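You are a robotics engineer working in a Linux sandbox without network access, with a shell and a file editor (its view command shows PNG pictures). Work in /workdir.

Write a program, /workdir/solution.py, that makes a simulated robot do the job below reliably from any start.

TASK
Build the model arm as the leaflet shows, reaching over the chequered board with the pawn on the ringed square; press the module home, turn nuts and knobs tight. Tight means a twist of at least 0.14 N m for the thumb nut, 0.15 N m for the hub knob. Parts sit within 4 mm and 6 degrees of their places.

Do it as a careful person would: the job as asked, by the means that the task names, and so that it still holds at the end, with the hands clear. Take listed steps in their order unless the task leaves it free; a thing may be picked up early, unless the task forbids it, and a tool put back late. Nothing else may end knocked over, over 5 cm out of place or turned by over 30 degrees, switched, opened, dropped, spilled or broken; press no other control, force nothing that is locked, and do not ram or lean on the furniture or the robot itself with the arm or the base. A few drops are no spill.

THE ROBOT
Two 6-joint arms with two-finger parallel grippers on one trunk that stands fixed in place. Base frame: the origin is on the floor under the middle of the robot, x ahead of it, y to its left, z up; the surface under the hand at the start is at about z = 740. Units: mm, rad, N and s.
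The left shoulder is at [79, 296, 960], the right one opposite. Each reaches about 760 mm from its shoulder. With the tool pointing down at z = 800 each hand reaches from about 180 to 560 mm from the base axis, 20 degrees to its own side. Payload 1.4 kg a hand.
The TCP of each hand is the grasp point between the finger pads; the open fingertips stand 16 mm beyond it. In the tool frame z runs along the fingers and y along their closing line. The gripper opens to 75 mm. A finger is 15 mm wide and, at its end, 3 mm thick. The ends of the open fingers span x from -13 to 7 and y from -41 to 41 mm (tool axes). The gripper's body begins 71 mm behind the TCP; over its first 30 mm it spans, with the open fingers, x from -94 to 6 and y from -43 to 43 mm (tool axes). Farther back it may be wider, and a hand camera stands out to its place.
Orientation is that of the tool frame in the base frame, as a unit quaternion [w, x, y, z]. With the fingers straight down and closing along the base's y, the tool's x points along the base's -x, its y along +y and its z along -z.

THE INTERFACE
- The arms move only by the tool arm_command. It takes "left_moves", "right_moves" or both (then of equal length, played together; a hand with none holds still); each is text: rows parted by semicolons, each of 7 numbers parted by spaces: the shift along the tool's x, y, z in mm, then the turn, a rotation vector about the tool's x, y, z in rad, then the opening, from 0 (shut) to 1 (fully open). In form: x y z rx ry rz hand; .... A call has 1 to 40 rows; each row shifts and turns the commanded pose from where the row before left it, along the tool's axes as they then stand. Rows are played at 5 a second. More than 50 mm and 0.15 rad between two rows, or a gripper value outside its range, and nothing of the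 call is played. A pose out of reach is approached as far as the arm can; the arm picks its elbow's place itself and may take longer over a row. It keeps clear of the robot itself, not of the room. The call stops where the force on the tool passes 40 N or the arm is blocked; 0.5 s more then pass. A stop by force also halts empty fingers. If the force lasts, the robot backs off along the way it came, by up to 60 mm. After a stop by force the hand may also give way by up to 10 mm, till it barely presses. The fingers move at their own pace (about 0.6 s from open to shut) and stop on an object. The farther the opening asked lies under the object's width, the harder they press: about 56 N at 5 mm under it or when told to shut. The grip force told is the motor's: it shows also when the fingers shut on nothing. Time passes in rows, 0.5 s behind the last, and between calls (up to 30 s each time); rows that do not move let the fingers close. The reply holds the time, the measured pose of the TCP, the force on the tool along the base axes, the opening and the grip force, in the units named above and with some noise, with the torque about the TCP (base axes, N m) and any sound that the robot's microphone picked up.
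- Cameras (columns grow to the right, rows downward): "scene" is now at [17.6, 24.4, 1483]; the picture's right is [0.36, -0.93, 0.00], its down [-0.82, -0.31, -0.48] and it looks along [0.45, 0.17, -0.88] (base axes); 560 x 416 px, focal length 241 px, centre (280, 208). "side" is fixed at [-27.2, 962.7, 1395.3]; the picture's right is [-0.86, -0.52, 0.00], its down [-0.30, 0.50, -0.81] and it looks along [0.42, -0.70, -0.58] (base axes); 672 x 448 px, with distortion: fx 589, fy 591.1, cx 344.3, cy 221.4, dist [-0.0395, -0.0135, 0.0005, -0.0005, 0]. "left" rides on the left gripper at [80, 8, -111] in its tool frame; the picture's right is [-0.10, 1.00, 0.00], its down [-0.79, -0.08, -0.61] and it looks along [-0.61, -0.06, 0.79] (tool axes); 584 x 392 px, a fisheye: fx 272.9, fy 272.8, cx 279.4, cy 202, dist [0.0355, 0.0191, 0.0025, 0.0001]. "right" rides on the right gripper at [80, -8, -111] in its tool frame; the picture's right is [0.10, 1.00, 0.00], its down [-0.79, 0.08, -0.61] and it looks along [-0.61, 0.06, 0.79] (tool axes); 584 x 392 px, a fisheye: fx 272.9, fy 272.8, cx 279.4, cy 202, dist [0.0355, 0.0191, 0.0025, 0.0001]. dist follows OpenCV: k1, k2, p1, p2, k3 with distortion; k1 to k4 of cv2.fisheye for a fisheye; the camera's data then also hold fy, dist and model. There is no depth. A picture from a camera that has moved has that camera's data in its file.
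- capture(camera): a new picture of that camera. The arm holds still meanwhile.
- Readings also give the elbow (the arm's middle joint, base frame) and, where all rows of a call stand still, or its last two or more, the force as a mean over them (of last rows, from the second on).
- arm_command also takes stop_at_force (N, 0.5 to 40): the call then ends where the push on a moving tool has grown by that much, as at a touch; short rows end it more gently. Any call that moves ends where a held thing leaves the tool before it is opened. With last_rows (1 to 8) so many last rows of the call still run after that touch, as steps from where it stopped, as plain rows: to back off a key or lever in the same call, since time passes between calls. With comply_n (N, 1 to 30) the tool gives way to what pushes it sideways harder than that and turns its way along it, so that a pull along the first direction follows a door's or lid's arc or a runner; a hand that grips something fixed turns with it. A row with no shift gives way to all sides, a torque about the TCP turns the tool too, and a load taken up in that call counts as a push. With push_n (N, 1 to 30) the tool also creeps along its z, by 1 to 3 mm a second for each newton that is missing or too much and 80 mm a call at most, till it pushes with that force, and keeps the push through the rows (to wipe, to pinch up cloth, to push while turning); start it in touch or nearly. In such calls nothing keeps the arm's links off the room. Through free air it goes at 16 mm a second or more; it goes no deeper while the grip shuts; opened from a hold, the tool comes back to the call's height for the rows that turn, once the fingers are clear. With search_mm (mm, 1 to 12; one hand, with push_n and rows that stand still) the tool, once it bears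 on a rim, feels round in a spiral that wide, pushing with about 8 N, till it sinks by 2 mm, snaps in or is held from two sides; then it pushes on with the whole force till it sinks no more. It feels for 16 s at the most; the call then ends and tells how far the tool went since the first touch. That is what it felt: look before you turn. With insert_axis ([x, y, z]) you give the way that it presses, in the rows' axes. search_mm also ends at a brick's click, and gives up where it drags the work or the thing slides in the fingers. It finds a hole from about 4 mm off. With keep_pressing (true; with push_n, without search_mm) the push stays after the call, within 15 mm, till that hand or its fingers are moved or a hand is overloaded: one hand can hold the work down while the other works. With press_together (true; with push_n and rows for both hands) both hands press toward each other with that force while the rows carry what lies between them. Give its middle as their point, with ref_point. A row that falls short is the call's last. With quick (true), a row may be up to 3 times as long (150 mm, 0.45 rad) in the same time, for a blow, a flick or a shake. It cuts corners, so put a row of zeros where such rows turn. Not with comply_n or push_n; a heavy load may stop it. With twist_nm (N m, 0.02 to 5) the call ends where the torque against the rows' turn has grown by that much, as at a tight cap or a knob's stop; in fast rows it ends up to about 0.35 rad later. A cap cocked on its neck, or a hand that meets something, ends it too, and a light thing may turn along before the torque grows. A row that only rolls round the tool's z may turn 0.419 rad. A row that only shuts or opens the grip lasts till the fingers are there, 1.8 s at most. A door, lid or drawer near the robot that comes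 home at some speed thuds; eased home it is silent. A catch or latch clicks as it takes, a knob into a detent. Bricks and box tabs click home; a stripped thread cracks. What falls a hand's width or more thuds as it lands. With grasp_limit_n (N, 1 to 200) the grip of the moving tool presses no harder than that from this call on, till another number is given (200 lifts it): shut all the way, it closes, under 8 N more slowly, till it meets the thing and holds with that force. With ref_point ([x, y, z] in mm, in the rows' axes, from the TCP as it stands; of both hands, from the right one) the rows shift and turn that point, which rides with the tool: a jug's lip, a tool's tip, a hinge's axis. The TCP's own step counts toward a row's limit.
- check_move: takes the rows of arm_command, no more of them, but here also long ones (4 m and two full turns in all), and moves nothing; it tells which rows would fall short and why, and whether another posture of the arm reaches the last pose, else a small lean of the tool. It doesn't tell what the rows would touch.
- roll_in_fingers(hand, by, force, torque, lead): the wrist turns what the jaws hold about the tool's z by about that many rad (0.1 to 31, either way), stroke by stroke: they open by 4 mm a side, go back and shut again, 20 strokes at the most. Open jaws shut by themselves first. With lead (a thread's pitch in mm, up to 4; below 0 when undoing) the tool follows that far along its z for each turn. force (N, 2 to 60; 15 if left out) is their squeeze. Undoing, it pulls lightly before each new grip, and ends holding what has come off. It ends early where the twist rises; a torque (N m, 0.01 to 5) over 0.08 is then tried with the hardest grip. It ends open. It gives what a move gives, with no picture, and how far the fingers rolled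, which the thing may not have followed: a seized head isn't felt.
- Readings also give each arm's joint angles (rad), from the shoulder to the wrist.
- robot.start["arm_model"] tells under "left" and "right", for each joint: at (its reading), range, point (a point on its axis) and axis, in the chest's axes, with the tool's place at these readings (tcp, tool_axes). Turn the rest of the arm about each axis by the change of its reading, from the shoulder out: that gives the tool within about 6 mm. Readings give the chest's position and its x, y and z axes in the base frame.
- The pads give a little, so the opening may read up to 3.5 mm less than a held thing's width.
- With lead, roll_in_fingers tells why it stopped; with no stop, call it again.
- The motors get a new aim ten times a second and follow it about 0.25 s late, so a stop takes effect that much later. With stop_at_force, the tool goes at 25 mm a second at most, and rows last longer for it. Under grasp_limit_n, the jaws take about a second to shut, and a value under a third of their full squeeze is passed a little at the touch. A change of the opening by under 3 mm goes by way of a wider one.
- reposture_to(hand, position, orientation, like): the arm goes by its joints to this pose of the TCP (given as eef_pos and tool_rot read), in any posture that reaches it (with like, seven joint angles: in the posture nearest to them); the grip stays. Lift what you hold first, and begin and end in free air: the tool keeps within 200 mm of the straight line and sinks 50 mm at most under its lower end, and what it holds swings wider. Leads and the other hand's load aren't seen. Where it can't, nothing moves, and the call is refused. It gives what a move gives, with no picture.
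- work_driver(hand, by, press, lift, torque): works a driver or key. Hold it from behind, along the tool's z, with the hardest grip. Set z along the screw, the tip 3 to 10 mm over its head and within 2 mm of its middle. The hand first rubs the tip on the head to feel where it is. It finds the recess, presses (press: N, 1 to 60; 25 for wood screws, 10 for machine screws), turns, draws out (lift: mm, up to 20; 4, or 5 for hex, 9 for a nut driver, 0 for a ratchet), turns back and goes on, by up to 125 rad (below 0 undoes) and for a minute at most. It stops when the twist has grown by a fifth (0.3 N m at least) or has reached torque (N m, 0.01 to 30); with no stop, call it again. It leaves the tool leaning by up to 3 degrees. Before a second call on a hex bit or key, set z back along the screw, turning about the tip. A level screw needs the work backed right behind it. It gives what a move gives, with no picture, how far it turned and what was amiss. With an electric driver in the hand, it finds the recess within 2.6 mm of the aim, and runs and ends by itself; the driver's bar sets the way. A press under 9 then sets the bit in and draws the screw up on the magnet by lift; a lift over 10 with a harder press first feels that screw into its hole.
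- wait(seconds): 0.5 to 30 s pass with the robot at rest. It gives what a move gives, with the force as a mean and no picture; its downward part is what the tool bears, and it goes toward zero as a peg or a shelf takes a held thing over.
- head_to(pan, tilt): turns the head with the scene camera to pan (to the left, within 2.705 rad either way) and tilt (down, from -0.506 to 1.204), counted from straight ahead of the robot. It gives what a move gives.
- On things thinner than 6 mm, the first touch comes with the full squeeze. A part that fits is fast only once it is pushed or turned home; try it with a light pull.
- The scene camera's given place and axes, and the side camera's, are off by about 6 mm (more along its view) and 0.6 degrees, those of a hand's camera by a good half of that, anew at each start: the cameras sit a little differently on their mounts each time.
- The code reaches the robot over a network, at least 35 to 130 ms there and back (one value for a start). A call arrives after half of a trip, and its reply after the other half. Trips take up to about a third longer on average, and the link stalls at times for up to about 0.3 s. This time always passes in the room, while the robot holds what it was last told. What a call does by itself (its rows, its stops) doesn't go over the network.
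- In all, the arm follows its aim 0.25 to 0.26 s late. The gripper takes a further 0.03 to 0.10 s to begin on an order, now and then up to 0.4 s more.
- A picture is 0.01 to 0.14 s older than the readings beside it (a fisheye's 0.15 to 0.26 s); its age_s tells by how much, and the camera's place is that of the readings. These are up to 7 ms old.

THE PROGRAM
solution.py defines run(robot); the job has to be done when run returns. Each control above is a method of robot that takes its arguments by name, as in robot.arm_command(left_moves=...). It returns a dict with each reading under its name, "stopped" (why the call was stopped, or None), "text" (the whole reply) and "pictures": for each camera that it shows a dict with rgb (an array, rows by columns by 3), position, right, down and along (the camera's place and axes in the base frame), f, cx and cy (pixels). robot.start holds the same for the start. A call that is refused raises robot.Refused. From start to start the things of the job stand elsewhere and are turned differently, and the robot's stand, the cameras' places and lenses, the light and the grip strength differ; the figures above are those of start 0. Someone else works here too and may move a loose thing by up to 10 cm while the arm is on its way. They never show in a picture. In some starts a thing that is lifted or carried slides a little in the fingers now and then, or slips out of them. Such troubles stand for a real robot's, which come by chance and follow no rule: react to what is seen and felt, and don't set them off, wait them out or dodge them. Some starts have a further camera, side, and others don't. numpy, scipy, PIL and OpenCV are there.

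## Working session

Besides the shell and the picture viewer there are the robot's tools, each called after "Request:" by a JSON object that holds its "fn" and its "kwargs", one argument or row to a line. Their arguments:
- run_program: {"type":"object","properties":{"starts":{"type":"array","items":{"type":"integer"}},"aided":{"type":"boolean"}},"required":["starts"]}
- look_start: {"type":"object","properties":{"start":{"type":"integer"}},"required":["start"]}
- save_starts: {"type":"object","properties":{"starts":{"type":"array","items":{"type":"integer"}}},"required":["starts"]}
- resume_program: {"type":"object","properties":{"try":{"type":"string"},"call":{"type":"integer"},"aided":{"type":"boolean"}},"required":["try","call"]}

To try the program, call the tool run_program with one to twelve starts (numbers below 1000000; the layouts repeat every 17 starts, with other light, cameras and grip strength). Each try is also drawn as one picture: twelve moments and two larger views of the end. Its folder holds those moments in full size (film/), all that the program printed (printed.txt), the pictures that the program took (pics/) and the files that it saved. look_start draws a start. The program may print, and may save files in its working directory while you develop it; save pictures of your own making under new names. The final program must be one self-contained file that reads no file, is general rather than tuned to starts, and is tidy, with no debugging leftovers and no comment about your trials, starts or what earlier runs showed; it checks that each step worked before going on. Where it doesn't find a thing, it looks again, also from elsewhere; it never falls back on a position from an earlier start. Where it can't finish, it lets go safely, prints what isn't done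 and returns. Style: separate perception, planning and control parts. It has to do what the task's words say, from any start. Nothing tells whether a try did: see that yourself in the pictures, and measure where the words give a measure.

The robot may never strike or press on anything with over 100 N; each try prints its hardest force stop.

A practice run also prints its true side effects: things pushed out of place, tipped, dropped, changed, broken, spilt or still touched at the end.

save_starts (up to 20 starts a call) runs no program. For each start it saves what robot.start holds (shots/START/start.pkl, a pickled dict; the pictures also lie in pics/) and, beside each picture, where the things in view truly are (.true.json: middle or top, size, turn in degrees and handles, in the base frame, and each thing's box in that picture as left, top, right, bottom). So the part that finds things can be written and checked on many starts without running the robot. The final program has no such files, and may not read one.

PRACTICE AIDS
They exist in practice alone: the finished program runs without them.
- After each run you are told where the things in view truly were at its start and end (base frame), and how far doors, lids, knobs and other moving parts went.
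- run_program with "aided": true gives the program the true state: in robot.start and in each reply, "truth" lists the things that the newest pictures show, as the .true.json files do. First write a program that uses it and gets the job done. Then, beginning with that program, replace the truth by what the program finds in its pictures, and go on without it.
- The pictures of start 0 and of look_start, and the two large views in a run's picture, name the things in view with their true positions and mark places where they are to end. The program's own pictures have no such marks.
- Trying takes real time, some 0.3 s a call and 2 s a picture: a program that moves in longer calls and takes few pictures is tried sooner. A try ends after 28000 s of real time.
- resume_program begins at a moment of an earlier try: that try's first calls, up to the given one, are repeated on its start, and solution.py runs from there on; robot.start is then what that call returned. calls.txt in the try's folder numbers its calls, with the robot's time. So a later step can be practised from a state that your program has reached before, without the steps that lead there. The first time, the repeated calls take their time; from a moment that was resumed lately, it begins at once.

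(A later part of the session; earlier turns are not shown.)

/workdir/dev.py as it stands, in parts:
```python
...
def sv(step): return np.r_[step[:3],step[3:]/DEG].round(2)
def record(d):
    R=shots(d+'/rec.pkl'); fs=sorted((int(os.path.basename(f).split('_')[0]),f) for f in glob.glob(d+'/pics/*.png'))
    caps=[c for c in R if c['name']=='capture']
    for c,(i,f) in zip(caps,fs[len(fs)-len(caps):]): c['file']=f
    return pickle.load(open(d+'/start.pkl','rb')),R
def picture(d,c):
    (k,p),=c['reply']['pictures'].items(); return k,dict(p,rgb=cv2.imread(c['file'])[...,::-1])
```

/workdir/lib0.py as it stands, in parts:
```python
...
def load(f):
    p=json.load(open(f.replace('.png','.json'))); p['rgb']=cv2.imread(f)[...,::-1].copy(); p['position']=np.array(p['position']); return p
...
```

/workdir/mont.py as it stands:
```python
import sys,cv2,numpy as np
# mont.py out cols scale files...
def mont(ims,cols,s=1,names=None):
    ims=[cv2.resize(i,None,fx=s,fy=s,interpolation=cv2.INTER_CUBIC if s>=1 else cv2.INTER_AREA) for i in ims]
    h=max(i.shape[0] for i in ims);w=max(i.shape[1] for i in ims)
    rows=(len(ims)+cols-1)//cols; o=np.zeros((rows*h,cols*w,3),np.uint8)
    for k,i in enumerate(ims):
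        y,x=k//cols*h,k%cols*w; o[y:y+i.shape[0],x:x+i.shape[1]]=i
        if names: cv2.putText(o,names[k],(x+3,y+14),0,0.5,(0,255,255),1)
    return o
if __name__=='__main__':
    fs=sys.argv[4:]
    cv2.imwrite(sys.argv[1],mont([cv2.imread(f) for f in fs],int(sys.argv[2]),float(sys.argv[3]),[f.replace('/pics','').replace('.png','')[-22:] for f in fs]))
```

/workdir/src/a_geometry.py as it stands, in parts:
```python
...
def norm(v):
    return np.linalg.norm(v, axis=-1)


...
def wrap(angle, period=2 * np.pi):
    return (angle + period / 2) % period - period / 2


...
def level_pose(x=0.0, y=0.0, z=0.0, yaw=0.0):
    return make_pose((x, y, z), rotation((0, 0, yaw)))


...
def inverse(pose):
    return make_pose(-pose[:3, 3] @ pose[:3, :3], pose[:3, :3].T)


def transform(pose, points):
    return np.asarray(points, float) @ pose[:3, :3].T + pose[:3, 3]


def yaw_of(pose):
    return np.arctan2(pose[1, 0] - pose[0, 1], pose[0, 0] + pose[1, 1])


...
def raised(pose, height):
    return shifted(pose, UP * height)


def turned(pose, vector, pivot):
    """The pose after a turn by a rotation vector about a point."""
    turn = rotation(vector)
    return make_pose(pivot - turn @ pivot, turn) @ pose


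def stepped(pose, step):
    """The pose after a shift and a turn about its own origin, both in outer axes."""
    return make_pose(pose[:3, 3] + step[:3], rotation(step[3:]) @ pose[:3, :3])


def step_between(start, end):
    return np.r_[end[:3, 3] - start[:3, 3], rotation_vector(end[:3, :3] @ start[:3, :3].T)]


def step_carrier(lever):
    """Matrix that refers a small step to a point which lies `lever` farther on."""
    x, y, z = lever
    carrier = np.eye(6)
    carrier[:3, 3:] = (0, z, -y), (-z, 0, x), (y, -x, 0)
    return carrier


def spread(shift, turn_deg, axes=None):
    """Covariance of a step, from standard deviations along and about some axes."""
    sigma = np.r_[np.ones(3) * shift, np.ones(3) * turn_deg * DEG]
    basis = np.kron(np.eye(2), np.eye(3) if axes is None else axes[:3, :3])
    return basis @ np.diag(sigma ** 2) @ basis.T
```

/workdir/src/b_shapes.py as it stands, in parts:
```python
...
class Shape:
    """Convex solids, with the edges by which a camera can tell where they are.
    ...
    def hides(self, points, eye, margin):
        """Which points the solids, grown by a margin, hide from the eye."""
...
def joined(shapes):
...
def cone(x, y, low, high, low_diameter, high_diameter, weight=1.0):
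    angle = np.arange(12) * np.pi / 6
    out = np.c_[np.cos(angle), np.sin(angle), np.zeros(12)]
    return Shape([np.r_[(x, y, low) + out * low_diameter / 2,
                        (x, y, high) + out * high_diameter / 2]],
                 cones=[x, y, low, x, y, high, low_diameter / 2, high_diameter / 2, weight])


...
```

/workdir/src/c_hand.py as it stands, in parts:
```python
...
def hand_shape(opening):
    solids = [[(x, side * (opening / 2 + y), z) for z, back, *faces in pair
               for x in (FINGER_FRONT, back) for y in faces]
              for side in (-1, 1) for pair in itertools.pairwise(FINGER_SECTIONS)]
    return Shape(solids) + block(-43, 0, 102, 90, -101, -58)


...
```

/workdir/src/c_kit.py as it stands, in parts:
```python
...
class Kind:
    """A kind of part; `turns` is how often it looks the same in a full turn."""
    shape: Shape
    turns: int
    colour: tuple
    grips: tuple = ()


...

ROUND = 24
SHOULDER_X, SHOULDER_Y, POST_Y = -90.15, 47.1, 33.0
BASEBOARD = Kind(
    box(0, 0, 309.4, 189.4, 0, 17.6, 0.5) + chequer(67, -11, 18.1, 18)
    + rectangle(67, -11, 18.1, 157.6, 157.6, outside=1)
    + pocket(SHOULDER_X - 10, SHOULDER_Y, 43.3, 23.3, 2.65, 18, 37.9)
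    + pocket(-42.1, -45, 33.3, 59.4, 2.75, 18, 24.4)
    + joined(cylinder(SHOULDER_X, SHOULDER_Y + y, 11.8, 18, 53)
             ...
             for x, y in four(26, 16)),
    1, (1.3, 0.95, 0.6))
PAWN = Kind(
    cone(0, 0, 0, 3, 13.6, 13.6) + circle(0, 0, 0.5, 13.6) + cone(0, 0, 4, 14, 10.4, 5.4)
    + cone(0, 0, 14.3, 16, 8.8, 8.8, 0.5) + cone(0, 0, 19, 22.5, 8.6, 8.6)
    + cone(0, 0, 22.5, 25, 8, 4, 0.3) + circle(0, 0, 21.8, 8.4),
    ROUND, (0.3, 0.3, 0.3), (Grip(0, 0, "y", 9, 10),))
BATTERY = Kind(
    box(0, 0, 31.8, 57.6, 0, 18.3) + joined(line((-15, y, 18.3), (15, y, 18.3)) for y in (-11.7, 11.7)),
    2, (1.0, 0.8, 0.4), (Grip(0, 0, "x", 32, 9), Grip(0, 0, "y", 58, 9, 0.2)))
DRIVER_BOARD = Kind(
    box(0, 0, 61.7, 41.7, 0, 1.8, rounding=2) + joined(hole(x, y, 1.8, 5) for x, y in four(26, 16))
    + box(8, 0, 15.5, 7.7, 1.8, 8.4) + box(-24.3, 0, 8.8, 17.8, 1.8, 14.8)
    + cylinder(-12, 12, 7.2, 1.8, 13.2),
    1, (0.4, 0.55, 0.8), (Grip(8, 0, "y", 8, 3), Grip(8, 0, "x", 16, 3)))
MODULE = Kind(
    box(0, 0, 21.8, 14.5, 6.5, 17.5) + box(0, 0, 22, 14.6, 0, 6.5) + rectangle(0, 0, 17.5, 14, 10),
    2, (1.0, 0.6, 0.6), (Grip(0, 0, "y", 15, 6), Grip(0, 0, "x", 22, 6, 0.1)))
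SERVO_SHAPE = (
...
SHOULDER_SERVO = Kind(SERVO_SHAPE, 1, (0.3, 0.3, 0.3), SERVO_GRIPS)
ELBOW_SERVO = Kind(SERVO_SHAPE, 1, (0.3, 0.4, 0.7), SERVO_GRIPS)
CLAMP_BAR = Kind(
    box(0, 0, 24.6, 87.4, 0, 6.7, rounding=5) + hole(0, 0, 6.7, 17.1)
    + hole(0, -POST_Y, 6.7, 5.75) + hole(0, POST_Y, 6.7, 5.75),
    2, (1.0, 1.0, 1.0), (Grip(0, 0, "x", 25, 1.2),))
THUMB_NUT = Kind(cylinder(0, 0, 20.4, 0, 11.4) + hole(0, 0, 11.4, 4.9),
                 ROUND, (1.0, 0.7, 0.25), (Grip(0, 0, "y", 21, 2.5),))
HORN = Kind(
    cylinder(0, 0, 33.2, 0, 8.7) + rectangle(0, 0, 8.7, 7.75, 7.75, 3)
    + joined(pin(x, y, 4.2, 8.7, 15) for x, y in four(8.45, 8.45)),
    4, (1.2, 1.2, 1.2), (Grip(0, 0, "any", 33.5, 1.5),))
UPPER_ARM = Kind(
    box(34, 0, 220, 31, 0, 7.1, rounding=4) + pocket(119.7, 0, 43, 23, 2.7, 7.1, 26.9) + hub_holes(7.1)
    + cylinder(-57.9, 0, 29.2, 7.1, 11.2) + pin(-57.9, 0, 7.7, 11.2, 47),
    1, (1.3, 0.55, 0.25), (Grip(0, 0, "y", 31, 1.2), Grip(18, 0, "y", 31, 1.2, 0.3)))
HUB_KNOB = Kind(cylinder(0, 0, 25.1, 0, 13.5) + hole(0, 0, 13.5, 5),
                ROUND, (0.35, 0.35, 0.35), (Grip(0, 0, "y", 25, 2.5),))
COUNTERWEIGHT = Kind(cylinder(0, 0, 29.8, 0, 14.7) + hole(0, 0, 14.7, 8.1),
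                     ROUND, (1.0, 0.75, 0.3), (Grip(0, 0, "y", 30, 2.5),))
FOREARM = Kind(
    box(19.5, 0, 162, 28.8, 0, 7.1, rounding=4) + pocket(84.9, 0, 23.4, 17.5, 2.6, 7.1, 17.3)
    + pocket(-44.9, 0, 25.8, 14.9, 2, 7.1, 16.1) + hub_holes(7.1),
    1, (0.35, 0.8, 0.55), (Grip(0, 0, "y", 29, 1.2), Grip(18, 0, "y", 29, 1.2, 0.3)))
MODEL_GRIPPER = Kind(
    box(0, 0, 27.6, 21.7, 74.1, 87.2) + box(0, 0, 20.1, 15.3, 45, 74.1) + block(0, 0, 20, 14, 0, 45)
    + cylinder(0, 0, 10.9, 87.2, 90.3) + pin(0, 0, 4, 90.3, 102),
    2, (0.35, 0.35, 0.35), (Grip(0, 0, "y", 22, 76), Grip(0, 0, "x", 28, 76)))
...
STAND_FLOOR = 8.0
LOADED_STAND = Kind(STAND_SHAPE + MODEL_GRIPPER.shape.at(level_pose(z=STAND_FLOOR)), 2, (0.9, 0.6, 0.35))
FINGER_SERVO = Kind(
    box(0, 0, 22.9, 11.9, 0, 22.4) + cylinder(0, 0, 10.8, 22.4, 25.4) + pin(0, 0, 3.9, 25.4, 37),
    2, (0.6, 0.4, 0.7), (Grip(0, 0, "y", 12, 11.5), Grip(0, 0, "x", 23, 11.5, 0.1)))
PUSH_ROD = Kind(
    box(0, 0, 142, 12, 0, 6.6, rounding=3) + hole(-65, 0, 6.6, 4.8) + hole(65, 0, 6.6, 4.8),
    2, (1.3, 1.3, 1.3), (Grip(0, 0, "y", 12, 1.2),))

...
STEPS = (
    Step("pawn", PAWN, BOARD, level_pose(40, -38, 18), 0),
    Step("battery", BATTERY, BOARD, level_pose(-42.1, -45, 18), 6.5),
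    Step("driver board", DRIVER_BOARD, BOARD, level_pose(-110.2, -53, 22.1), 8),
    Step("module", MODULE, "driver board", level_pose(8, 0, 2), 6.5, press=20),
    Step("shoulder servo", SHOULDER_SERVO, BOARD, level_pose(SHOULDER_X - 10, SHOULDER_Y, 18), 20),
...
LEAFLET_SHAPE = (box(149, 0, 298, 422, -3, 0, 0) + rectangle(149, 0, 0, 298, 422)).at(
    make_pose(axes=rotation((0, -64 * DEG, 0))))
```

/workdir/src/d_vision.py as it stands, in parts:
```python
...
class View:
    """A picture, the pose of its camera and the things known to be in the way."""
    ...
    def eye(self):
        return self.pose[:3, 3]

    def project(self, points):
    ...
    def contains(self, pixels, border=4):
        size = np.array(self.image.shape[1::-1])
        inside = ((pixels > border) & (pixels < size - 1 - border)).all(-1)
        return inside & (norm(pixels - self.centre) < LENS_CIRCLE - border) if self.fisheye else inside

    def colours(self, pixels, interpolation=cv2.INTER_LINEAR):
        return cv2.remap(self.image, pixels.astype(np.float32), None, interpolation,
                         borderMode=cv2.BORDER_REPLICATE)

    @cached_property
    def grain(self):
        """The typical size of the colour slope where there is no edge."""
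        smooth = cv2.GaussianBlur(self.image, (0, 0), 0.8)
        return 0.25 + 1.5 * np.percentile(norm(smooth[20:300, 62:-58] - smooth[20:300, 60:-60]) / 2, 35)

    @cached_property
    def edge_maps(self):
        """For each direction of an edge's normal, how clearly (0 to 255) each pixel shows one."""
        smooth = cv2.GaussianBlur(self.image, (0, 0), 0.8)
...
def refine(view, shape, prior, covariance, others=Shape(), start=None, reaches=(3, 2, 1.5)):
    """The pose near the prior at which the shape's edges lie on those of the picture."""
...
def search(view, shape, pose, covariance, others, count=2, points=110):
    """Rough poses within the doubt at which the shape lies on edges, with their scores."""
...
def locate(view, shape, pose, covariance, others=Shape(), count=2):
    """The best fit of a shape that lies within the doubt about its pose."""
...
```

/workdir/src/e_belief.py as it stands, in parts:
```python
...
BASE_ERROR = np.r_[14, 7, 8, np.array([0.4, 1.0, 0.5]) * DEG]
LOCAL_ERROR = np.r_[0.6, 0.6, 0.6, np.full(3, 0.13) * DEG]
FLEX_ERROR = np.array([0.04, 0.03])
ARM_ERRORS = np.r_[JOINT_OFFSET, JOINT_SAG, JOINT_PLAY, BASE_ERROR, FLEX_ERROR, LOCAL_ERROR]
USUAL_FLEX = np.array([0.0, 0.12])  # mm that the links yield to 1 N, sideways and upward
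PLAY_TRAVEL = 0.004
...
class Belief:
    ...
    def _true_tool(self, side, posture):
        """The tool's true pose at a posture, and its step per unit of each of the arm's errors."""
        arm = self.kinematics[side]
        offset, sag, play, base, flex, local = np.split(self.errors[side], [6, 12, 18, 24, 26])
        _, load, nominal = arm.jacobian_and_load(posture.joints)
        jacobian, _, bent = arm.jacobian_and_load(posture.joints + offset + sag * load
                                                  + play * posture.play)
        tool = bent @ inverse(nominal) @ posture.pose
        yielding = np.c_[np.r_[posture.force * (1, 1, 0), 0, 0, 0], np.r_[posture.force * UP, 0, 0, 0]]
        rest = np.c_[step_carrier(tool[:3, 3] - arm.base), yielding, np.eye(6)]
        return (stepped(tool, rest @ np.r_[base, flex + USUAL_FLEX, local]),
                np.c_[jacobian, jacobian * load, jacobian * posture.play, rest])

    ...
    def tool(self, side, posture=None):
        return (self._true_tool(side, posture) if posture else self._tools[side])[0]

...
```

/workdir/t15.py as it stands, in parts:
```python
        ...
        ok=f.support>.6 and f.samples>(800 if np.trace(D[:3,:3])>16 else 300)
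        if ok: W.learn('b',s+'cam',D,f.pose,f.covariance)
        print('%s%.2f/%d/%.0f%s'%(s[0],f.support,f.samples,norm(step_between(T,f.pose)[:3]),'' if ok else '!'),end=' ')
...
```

View /workdir/v/a.png

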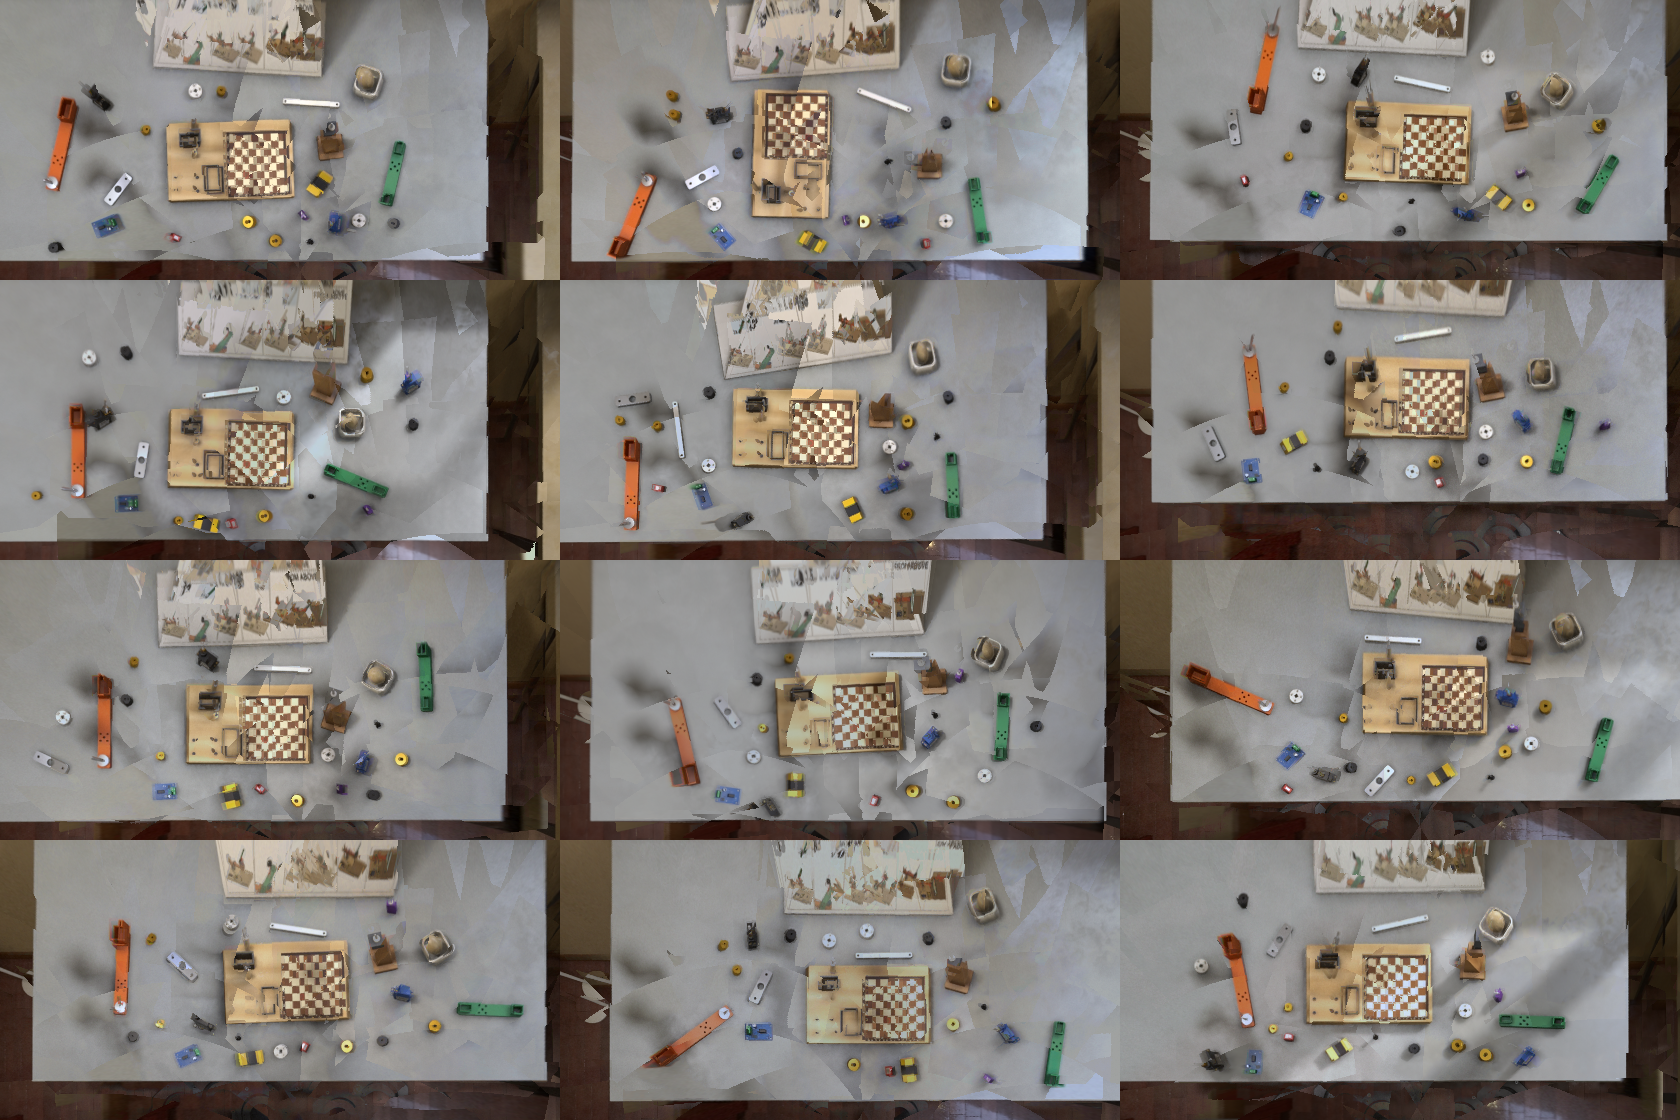

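```bash
cd /workdir && python3 - <<'EOF'
s=open('src/e_belief.py').read()
s=s.replace("offset, sag, play, base, flex, local = np.split(self.errors[side], [6, 12, 18, 24, 26])","offset, sag, play, others = np.split(self.errors[side], [6, 12, 18])")
s=s.replace("""        yielding = np.c_[np.r_[posture.force * (1, 1, 0), 0, 0, 0], np.r_[posture.force * UP, 0, 0, 0]]
        rest = np.c_[step_carrier(tool[:3, 3] - arm.base), yielding, np.eye(6)]
        return (stepped(tool, rest @ np.r_[base, flex + USUAL_FLEX, local]),
""","""        shifts = np.c_[posture.force * (1, 1, 0), posture.force * UP, tool[:3, 2]]
        rest = np.c_[step_carrier(tool[:3, 3] - arm.base), np.eye(6, 3) @ shifts, np.eye(6)]
        return (stepped(raised(tool, USUAL_FLEX * posture.force[2]), rest @ others),
""")
s=s.replace("FLEX_ERROR = np.array([0.04, 0.03])\n","FLEX_ERROR = np.array([0.04, 0.03])\nLENGTH_ERROR = 4.0\n").replace("FLEX_ERROR, LOCAL_ERROR]","FLEX_ERROR, LENGTH_ERROR,\n                   LOCAL_ERROR]")
s=s.replace("USUAL_FLEX = np.array([0.0, 0.12])  # mm that the links yield to 1 N, sideways and upward","USUAL_FLEX = 0.12  # mm that the links yield, unseen by the motors, to 1 N from below")
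s=s.replace("np.full(3, 0.13) * DEG]","np.full(3, 0.11) * DEG]")
open('src/e_belief.py','w').write(s)
s=open('src/d_vision.py').read()
s=s.replace('''    @cached_property
    def grain''','''    def free_pixels(self, shape):
        """A mask of the picture that is 0 where the hand or a placed shape shows."""
        mask = np.ones(self.image.shape[:2], np.uint8)
        for corners in self.hand.solids + shape.solids:
            points = np.linspace(corners[:, None], corners[None], 5).reshape(-1, 3)
            points = points[(points - self.eye) @ self.pose[:3, 2] > 0]
            if len(points):
                cv2.fillConvexPoly(mask, cv2.convexHull(self.project(points).astype(np.int32)), 0)
        return cv2.erode(mask, np.ones((5, 5)))

    @cached_property
    def grain''')
open('src/d_vision.py','w').write(s)
s=open('src/c_kit.py').read()
import re
s=s.replace("    colour: tuple\n","    colours: tuple\n")
s=s.replace("ROUND = 24\n",'''# A colour is a range of hue (degrees), of saturation and of brightness, with the table as grey 1.
GREY = ((-180, 360), (0, 0.2), (0.55, 9))
BLACK = ((-180, 360), (0, 0.25), (0, 0.6))
WOOD = ((15, 48), (0.3, 0.75), (0.4, 9))
YELLOW = ((36, 62), (0.4, 1), (0.4, 9))
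ORANGE = ((5, 28), (0.5, 1), (0.4, 9))
RED = ((-20, 12), (0.3, 1), (0.3, 9))
PURPLE = ((255, 310), (0.25, 1), (0.2, 9))
BLUE = ((200, 240), (0.3, 1), (0.2, 9))
GREEN = ((120, 170), (0.3, 1), (0.2, 9))

ROUND = 24
''')
for a,b in (("(1.3, 0.95, 0.6)","(WOOD,)"),("ROUND, (0.3, 0.3, 0.3)","ROUND, (BLACK,)"),("(1.0, 0.8, 0.4)","(YELLOW, BLACK)"),("(0.4, 0.55, 0.8)","(BLUE, GREEN)"),("(1.0, 0.6, 0.6)","(RED,)"),("(0.3, 0.3, 0.3)","(BLACK,)"),("(0.3, 0.4, 0.7)","(BLUE,)"),("(1.0, 1.0, 1.0)","(GREY,)"),("(1.0, 0.7, 0.25)","(YELLOW,)"),("(1.2, 1.2, 1.2)","(GREY,)"),("(1.3, 0.55, 0.25)","(ORANGE,)"),("(0.35, 0.35, 0.35)","(BLACK,)"),("(1.0, 0.75, 0.3)","(YELLOW,)"),("(0.35, 0.8, 0.55)","(GREEN,)"),("(0.9, 0.6, 0.35)","(WOOD,)"),("(0.6, 0.4, 0.7)","(PURPLE,)"),("(1.3, 1.3, 1.3)","(GREY,)")): assert a in s,a; s=s.replace(a,b)
open('src/c_kit.py','w').write(s)
EOF
cat > src/d_x_finding.py <<'EOF'
# =============================================================================
# Perception: finding the parts on the table
# =============================================================================

TABLE_Z = 740.0
CELL = 2.5
MAP_CORNER, MAP_SIZE = np.array([130.0, -800.0]), (320, 640)


def round_kernel(radius):
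    size = 2 * int(radius / CELL) + 1
    return cv2.getStructuringElement(cv2.MORPH_ELLIPSE, (size, size))


def footprint(shape, corner=MAP_CORNER, size=MAP_SIZE):
    """A mask of the cells under a placed shape; rows run along x and columns along y."""
    mask = np.zeros(size, np.uint8)
    for corners in shape.solids:
        cells = np.rint((corners[:, :2] - corner)[:, ::-1] / CELL * 16).astype(np.int32)
        cv2.fillConvexPoly(mask, cv2.convexHull(cells), 1, shift=4)
    return mask


def sight(view, points):
    """How good (0 to about 1) a view's line of sight to points on the table is."""
    offset = view.eye - points
    return (offset[..., 2] / norm(offset)) ** 2 * (300 / np.maximum(norm(offset), 200)) ** 2


class TableMap:
    """The table from above, merged from the three best views of each cell."""

    def __init__(self, views, known=Shape()):
        cells = np.moveaxis(np.indices(MAP_SIZE), 0, -1)
        self.points = np.dstack([MAP_CORNER + CELL * cells, np.full(MAP_SIZE, TABLE_Z + 7)])
        layers = np.zeros((3, *MAP_SIZE, 5), np.float32)
        for view in views:
            layer = self._layer(view, known)
            for kept in layers:
                better = layer[..., 4] > kept[..., 4]
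                kept[better], layer[better] = layer[better], kept[better]
        merged = np.median(np.where(layers[..., 4:] > 0.3 * layers[0, ..., 4:], layers, layers[0]), 0)
        self.hsv = cv2.cvtColor(merged[..., :3].copy(), cv2.COLOR_RGB2HSV)
        self.contrast = merged[..., 3]
        self.seen = layers[0, ..., 4] > 0

    def _layer(self, view, known):
        """Colour relative to the table's, contrast with the surroundings, and sight."""
        pixels = view.project(self.points).astype(np.float32)
        free = cv2.remap(view.free_pixels(known), pixels, None, cv2.INTER_NEAREST)
        quality = sight(view, self.points) * view.contains(pixels) * free
        colour = view.colours(pixels)
        near = colour[quality >= 0.3 * quality.max()][::7]
        greyish = near[(near.min(1) > 0.6 * near.max(1)) & (near.max(1) > 60)]
        grey = np.median(greyish if len(greyish) else near, 0) + 1
        patched = np.where(quality[..., None] > 0, colour, grey).clip(0, 255)
        ground = cv2.medianBlur(patched.astype(np.uint8), 31) + 8.0
        edges = cv2.morphologyEx(patched, cv2.MORPH_GRADIENT, round_kernel(CELL))
        contrast = np.maximum(np.abs(patched + 8 - ground), edges / 1.5) / ground
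        return np.dstack([colour / grey, ((contrast.max(2) - 0.07) / 0.15).clip(0, 1),
                          quality]).astype(np.float32)

    @cached_property
    def table(self):
        """A mask of the table's top."""
        grey = ((self.hsv[..., 1] < 0.2) & (self.hsv[..., 2] > 0.6)).astype(np.uint8)
        grey = cv2.morphologyEx(grey, cv2.MORPH_OPEN, round_kernel(10))
        outlines, _ = cv2.findContours(grey, cv2.RETR_EXTERNAL, cv2.CHAIN_APPROX_SIMPLE)
        areas = [cv2.contourArea(outline) for outline in outlines]
        large = [outline for outline, area in zip(outlines, areas) if area >= 0.2 * max(areas)]
        mask = np.zeros(MAP_SIZE, np.uint8)
        return cv2.fillConvexPoly(mask, cv2.convexHull(np.concatenate(large)), 1) if large else mask

    def likeness(self, colours):
        hue, saturation, brightness = np.moveaxis(self.hsv, -1, 0)
        best = np.zeros(MAP_SIZE, np.float32)
        for hues, saturations, brightnesses in colours:
            beyond = [(np.abs(wrap(hue - np.mean(hues), 360)) - np.ptp(hues) / 2) / 12,
                      np.abs(saturation - saturation.clip(*saturations)) / 0.2,
                      np.abs(brightness - brightness.clip(*brightnesses)) / 0.3]
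            best = np.maximum(best, 1 - np.max(beyond, 0), dtype=np.float32)
        return best

    def likely_places(self, kind, evidence, count):
        """Scores and poses at which the kind's footprint best covers a map of evidence."""
        shape = kind.shape
        half = int(shape.radius / CELL) + 5
        best, best_yaw = np.full(MAP_SIZE, -1.0), np.zeros(MAP_SIZE)
        centred = level_pose(*-shape.middle[:2])
        for yaw in np.linspace(0, np.pi, 1 if kind.turns > 2 else min(half, 30), endpoint=False):
            inside = footprint(shape.at(level_pose(yaw=yaw) @ centred), -CELL * half, (2 * half + 1,) * 2)
            ring = cv2.dilate(inside, round_kernel(10)) - cv2.dilate(inside, round_kernel(CELL))
            score = cv2.filter2D(evidence, -1, inside / inside.sum() - 0.8 * ring / ring.sum())
            best_yaw[score > best] = yaw
            best = np.maximum(best, score)
        peaks = np.argwhere((best >= cv2.dilate(best, round_kernel(15))) & (best > 0.12))
        peaks = sorted(map(tuple, peaks), key=lambda cell: -best[cell])[:count]
        return [(best[cell], level_pose(*self.points[cell][:2], TABLE_Z, best_yaw[cell]) @ centred)
                for cell in peaks]

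    def clutter(self, known):
        """Blocks over whatever stands on the table and is none of the known things."""
        unknown = ((self.contrast > 0.6) & (cv2.erode(self.table, round_kernel(20)) > 0)
                   & (cv2.dilate(footprint(known), round_kernel(15)) == 0)
                   & ((self.hsv[..., 1] > 0.25) | (self.hsv[..., 2] > 0.9))).astype(np.uint8)
        unknown = cv2.morphologyEx(unknown, cv2.MORPH_CLOSE, round_kernel(10))
        unknown = cv2.morphologyEx(unknown, cv2.MORPH_OPEN, round_kernel(15))
        blocks = []
        for outline in cv2.findContours(unknown, cv2.RETR_EXTERNAL, cv2.CHAIN_APPROX_SIMPLE)[0]:
            centre, radius = cv2.minEnclosingCircle(outline)
            width = 2 * CELL * radius
            blocks.append(cone(*MAP_CORNER + CELL * np.flip(centre), TABLE_Z, TABLE_Z + 60, width, width))
        return joined(blocks)


def best_views(views, point, others, count):
    usable = [view for view in views if view.contains(view.project(point), 12)
              and not view.hand.hides(point[None], view.eye, 3)[0]
              and not others.hides(point[None], view.eye, 0)[0]]
    return sorted(usable, key=lambda view: -sight(view, point))[:count]


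def examine(views, kind, pose, others, shift=4.0):
    """The kind's best fit near a place, at any turn: its mean support and its pose."""
    shape = kind.shape
    middle = transform(pose, shape.middle)
    views = best_views(views, middle, others, 3)
    if not views:
        return 0.0, pose
    slender = shape.radius > 40
    yaws = np.arange(0, 359.0 / kind.turns, 180 if slender else 30) * DEG
    starts = []
    for start in (turned(pose, UP * yaw, middle) for yaw in yaws):
        lever = step_carrier(start[:3, 3] - middle)
        doubt = lever @ spread([shift, shift, 1], [0.1, 0.1, 3 if slender else 9]) @ lever.T
        starts += search(views[0], shape, start, doubt, others, 1)
    best = 0.0, pose
    for _, start in sorted(starts, key=lambda entry: -entry[0])[:3]:
        doubt = spread([1.5, 1.5, 1], [0.2, 0.2, 1 if slender else 3])
        first = refine(views[0], shape, start, doubt, others)
        if first.support > max(best[0] - 0.1, 0.3):
            fits = [first] + [locate(view, shape, first.pose, doubt, others, 1) for view in views[1:]]
            support = np.average([fit.support for fit in fits], weights=[fit.samples + 1 for fit in fits])
            if support > best[0]:
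                best = support, first.pose
    return best


def find_parts(views, table_map, wanted, others):
    """Kind and pose of as many of the wanted parts as the views show."""
    free = (cv2.dilate(footprint(others), round_kernel(CELL)) == 0) * table_map.table
    candidates = []
    for kind in dict.fromkeys(wanted):
        evidence = table_map.likeness(kind.colours) * table_map.contrast * free
        places = table_map.likely_places(kind, evidence, wanted.count(kind) + 4)
        for cover, place in places:
            if cover > 0.4 * places[0][0]:
                support, pose = examine(views, kind, place, others, 3 + kind.shape.height / 15)
                if support > 0.5:
                    candidates.append((support + 0.3 * cover + 0.04 * np.log(kind.shape.radius),
                                       kind, pose))
    wanted, found, taken = list(wanted), [], np.zeros(MAP_SIZE, np.uint8)
    for _, kind, pose in sorted(candidates, key=lambda entry: -entry[0]):
        cells = footprint(kind.shape.at(pose))
        if kind in wanted and (cells & taken).sum() < 0.2 * cells.sum():
            wanted.remove(kind)
            found.append((kind, level_pose(*pose[:2, 3], TABLE_Z, yaw_of(pose))))
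            taken |= cells
    return found


def find_baseboard(view):
    table_map = TableMap([view])
    places = table_map.likely_places(BASEBOARD, table_map.likeness(BASEBOARD.colours), 3)
    support, pose = max((examine([view], BASEBOARD, place, Shape(), 10) for _, place in places),
                        key=lambda entry: entry[0], default=(0, None))
    return level_pose(*pose[:2, 3], TABLE_Z, yaw_of(pose)) if support > 0.5 else None


def find_leaflet(view, board):
    """The pose of the leaflet, which leans on its easel behind the baseboard."""
    guesses = [level_pose(board[0, 3] + behind, board[1, 3], TABLE_Z, yaw * DEG)
               for behind in (150, 220, 290) for yaw in (-12, 0, 12)]
    doubt = spread([30, 40, 1], [0.3, 1.5, 5])
    fit = max((locate(view, LEAFLET_SHAPE, guess, doubt) for guess in guesses),
              key=lambda fit: fit.support)
    return fit.pose if fit.support > 0.5 else None
EOF
sed -i '/^TABLE_Z = 740.0$/d' src/e_belief.py
sed -i "s/        if ok: W.learn/        ok\&=W.postures[s].joints[3]+W.errors[s][3]<1.45\n        if ok: W.learn/" t15.py; python3 t15.py 0 1 2 3 4 5 6 7 8 9 10 11 >/dev/null
cat > t20.py <<'EOF'
from dev import *
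import dev
NAMES={v:k for k,v in vars(dev).items() if isinstance(v,Kind)}
TR={'model pawn':PAWN,'driver board':DRIVER_BOARD,'battery pack':BATTERY,'shoulder servo':SHOULDER_SERVO,'elbow servo':ELBOW_SERVO,'clamp bar':CLAMP_BAR,'servo horn':HORN,'upper arm':UPPER_ARM,'counterweight':COUNTERWEIGHT,'forearm':FOREARM,'finger servo':FINGER_SERVO,'model gripper':LOADED_STAND,'push rod':PUSH_ROD}
if __name__=='__main__':
  ims=[]; ex=dev.examine; LOG=[]
  def ex2(v,k,*a): r=ex(v,k,*a); LOG.append((k,)+r); return r
  dev.examine=ex2
  for n in map(int,sys.argv[1:]):
    d='runs/006_start%d'%n; st,R=record(d); sc=View(picture(d,R[2])[1]); out,B=pickle.load(open('v/survey%d.pkl'%n,'rb')); t0=time.time()
    b=find_baseboard(sc); l=find_leaflet(sc,b); t1=time.time()
    print(n,'board',sv(step_between(B,b))[[0,1,5]].round(),'leaflet',None if l is None else (sv(step_between(level_pose(*b[:3,3]),l)).round(),round(refine(sc,LEAFLET_SHAPE,l,spread(1,1)).support,2)),end=' ')
    V=[]
    for p,C,T in out: v=View(p,C); v.hand=hand_shape(75).at(T); V.append(v)
    known=BASEBOARD.shape.at(B)+(LEAFLET_SHAPE.at(B@inverse(b)@l) if l is not None else Shape()); tm=TableMap(V,known); LOG.clear()
    wanted=[LOADED_STAND if s.kind is MODEL_GRIPPER else s.kind for s in STEPS]; found=find_parts(V,tm,wanted,known)
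    print('found',len(found),'%.1f+%.1fs'%(t1-t0,time.time()-t1),end=' ')
    for t in st['truth']:
        if t['name'] in TR:
            k=TR[t['name']]; e=min([(norm(transform(P,k.shape.middle)[:2]-t['centre'][:2]),abs(wrap(yaw_of(P)/DEG-t['yaw'],360/k.turns))*(k.turns<9)) for kk,P in found if kk is k],default=(999,0))
            if e[0]>4 or e[1]>6: print('BAD',t['name'],np.round(e),end=' ')
    for k,P in found:
        near=[(s,kk) for kk,s,Q in LOG if norm(transform(Q,kk.shape.middle)[:2]-transform(P,k.shape.middle)[:2])<12]; s=max(s for s,kk in near if kk is k); r=max([(s,NAMES[kk]) for s,kk in near if kk is not k],default=(0,''))
        if s<.65 or r[0]>s-.08: print('[%s %.2f vs %s %.2f]'%(NAMES[k],s,r[1],r[0]),end='')
    print()
    al=known+joined(k.shape.at(P) for k,P in found); cl=tm.clutter(al)
    pickle.dump((B,B@inverse(b)@l,[(NAMES[k],P) for k,P in found],cl.solids,tm.table),open('v/found%d.pkl'%n,'wb'))
    im=np.ascontiguousarray((cv2.cvtColor(tm.hsv,cv2.COLOR_HSV2BGR)*150).clip(0,255).astype(np.uint8))
    for m,c in ((footprint(al),(0,255,0)),(footprint(cl),(0,0,255)),(tm.table,(255,255,0))): cv2.drawContours(im,cv2.findContours(m,cv2.RETR_LIST,cv2.CHAIN_APPROX_NONE)[0],-1,c,1)
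    ims.append(im)
  cv2.imwrite('v/a.png',mont(ims,3))
EOF
python3 t20.py 0 1 2 3 4 5 6 7 8 9 10 11 | sed 's/  */ /g; s/array//g; s/np.float64//'
```

```text
0 board [-4. 2. -0.] leaflet (([227., -18., 2., -1., 5., -4.]), (0.96)) found 17 1.0+10.8s BAD driver board [999 0] BAD model gripper [999 0] 
1 board [13. -2. 0.] leaflet (([213., -58., 1., -0., 1., 5.]), (0.83)) found 18 1.3+9.6s BAD counterweight [436. 0.] BAD servo horn [ 2. 10.] BAD model gripper [999 0] [ELBOW_SERVO 0.62 vs 0.00]Traceback (most recent call last):
  File "/workdir/t20.py", line 11, in <module>
    b=find_baseboard(sc); l=find_leaflet(sc,b); t1=time.time()
                            ~~~~~~~~~~~~^^^^^^
  File "/workdir/src/d_x_finding.py", line 182, in find_leaflet
    guesses = [level_pose(board[0, 3] + behind, board[1, 3], TABLE_Z, yaw * DEG)
                          ~~~~~^^^^^^
TypeError: 'NoneType' object is not subscriptable
```

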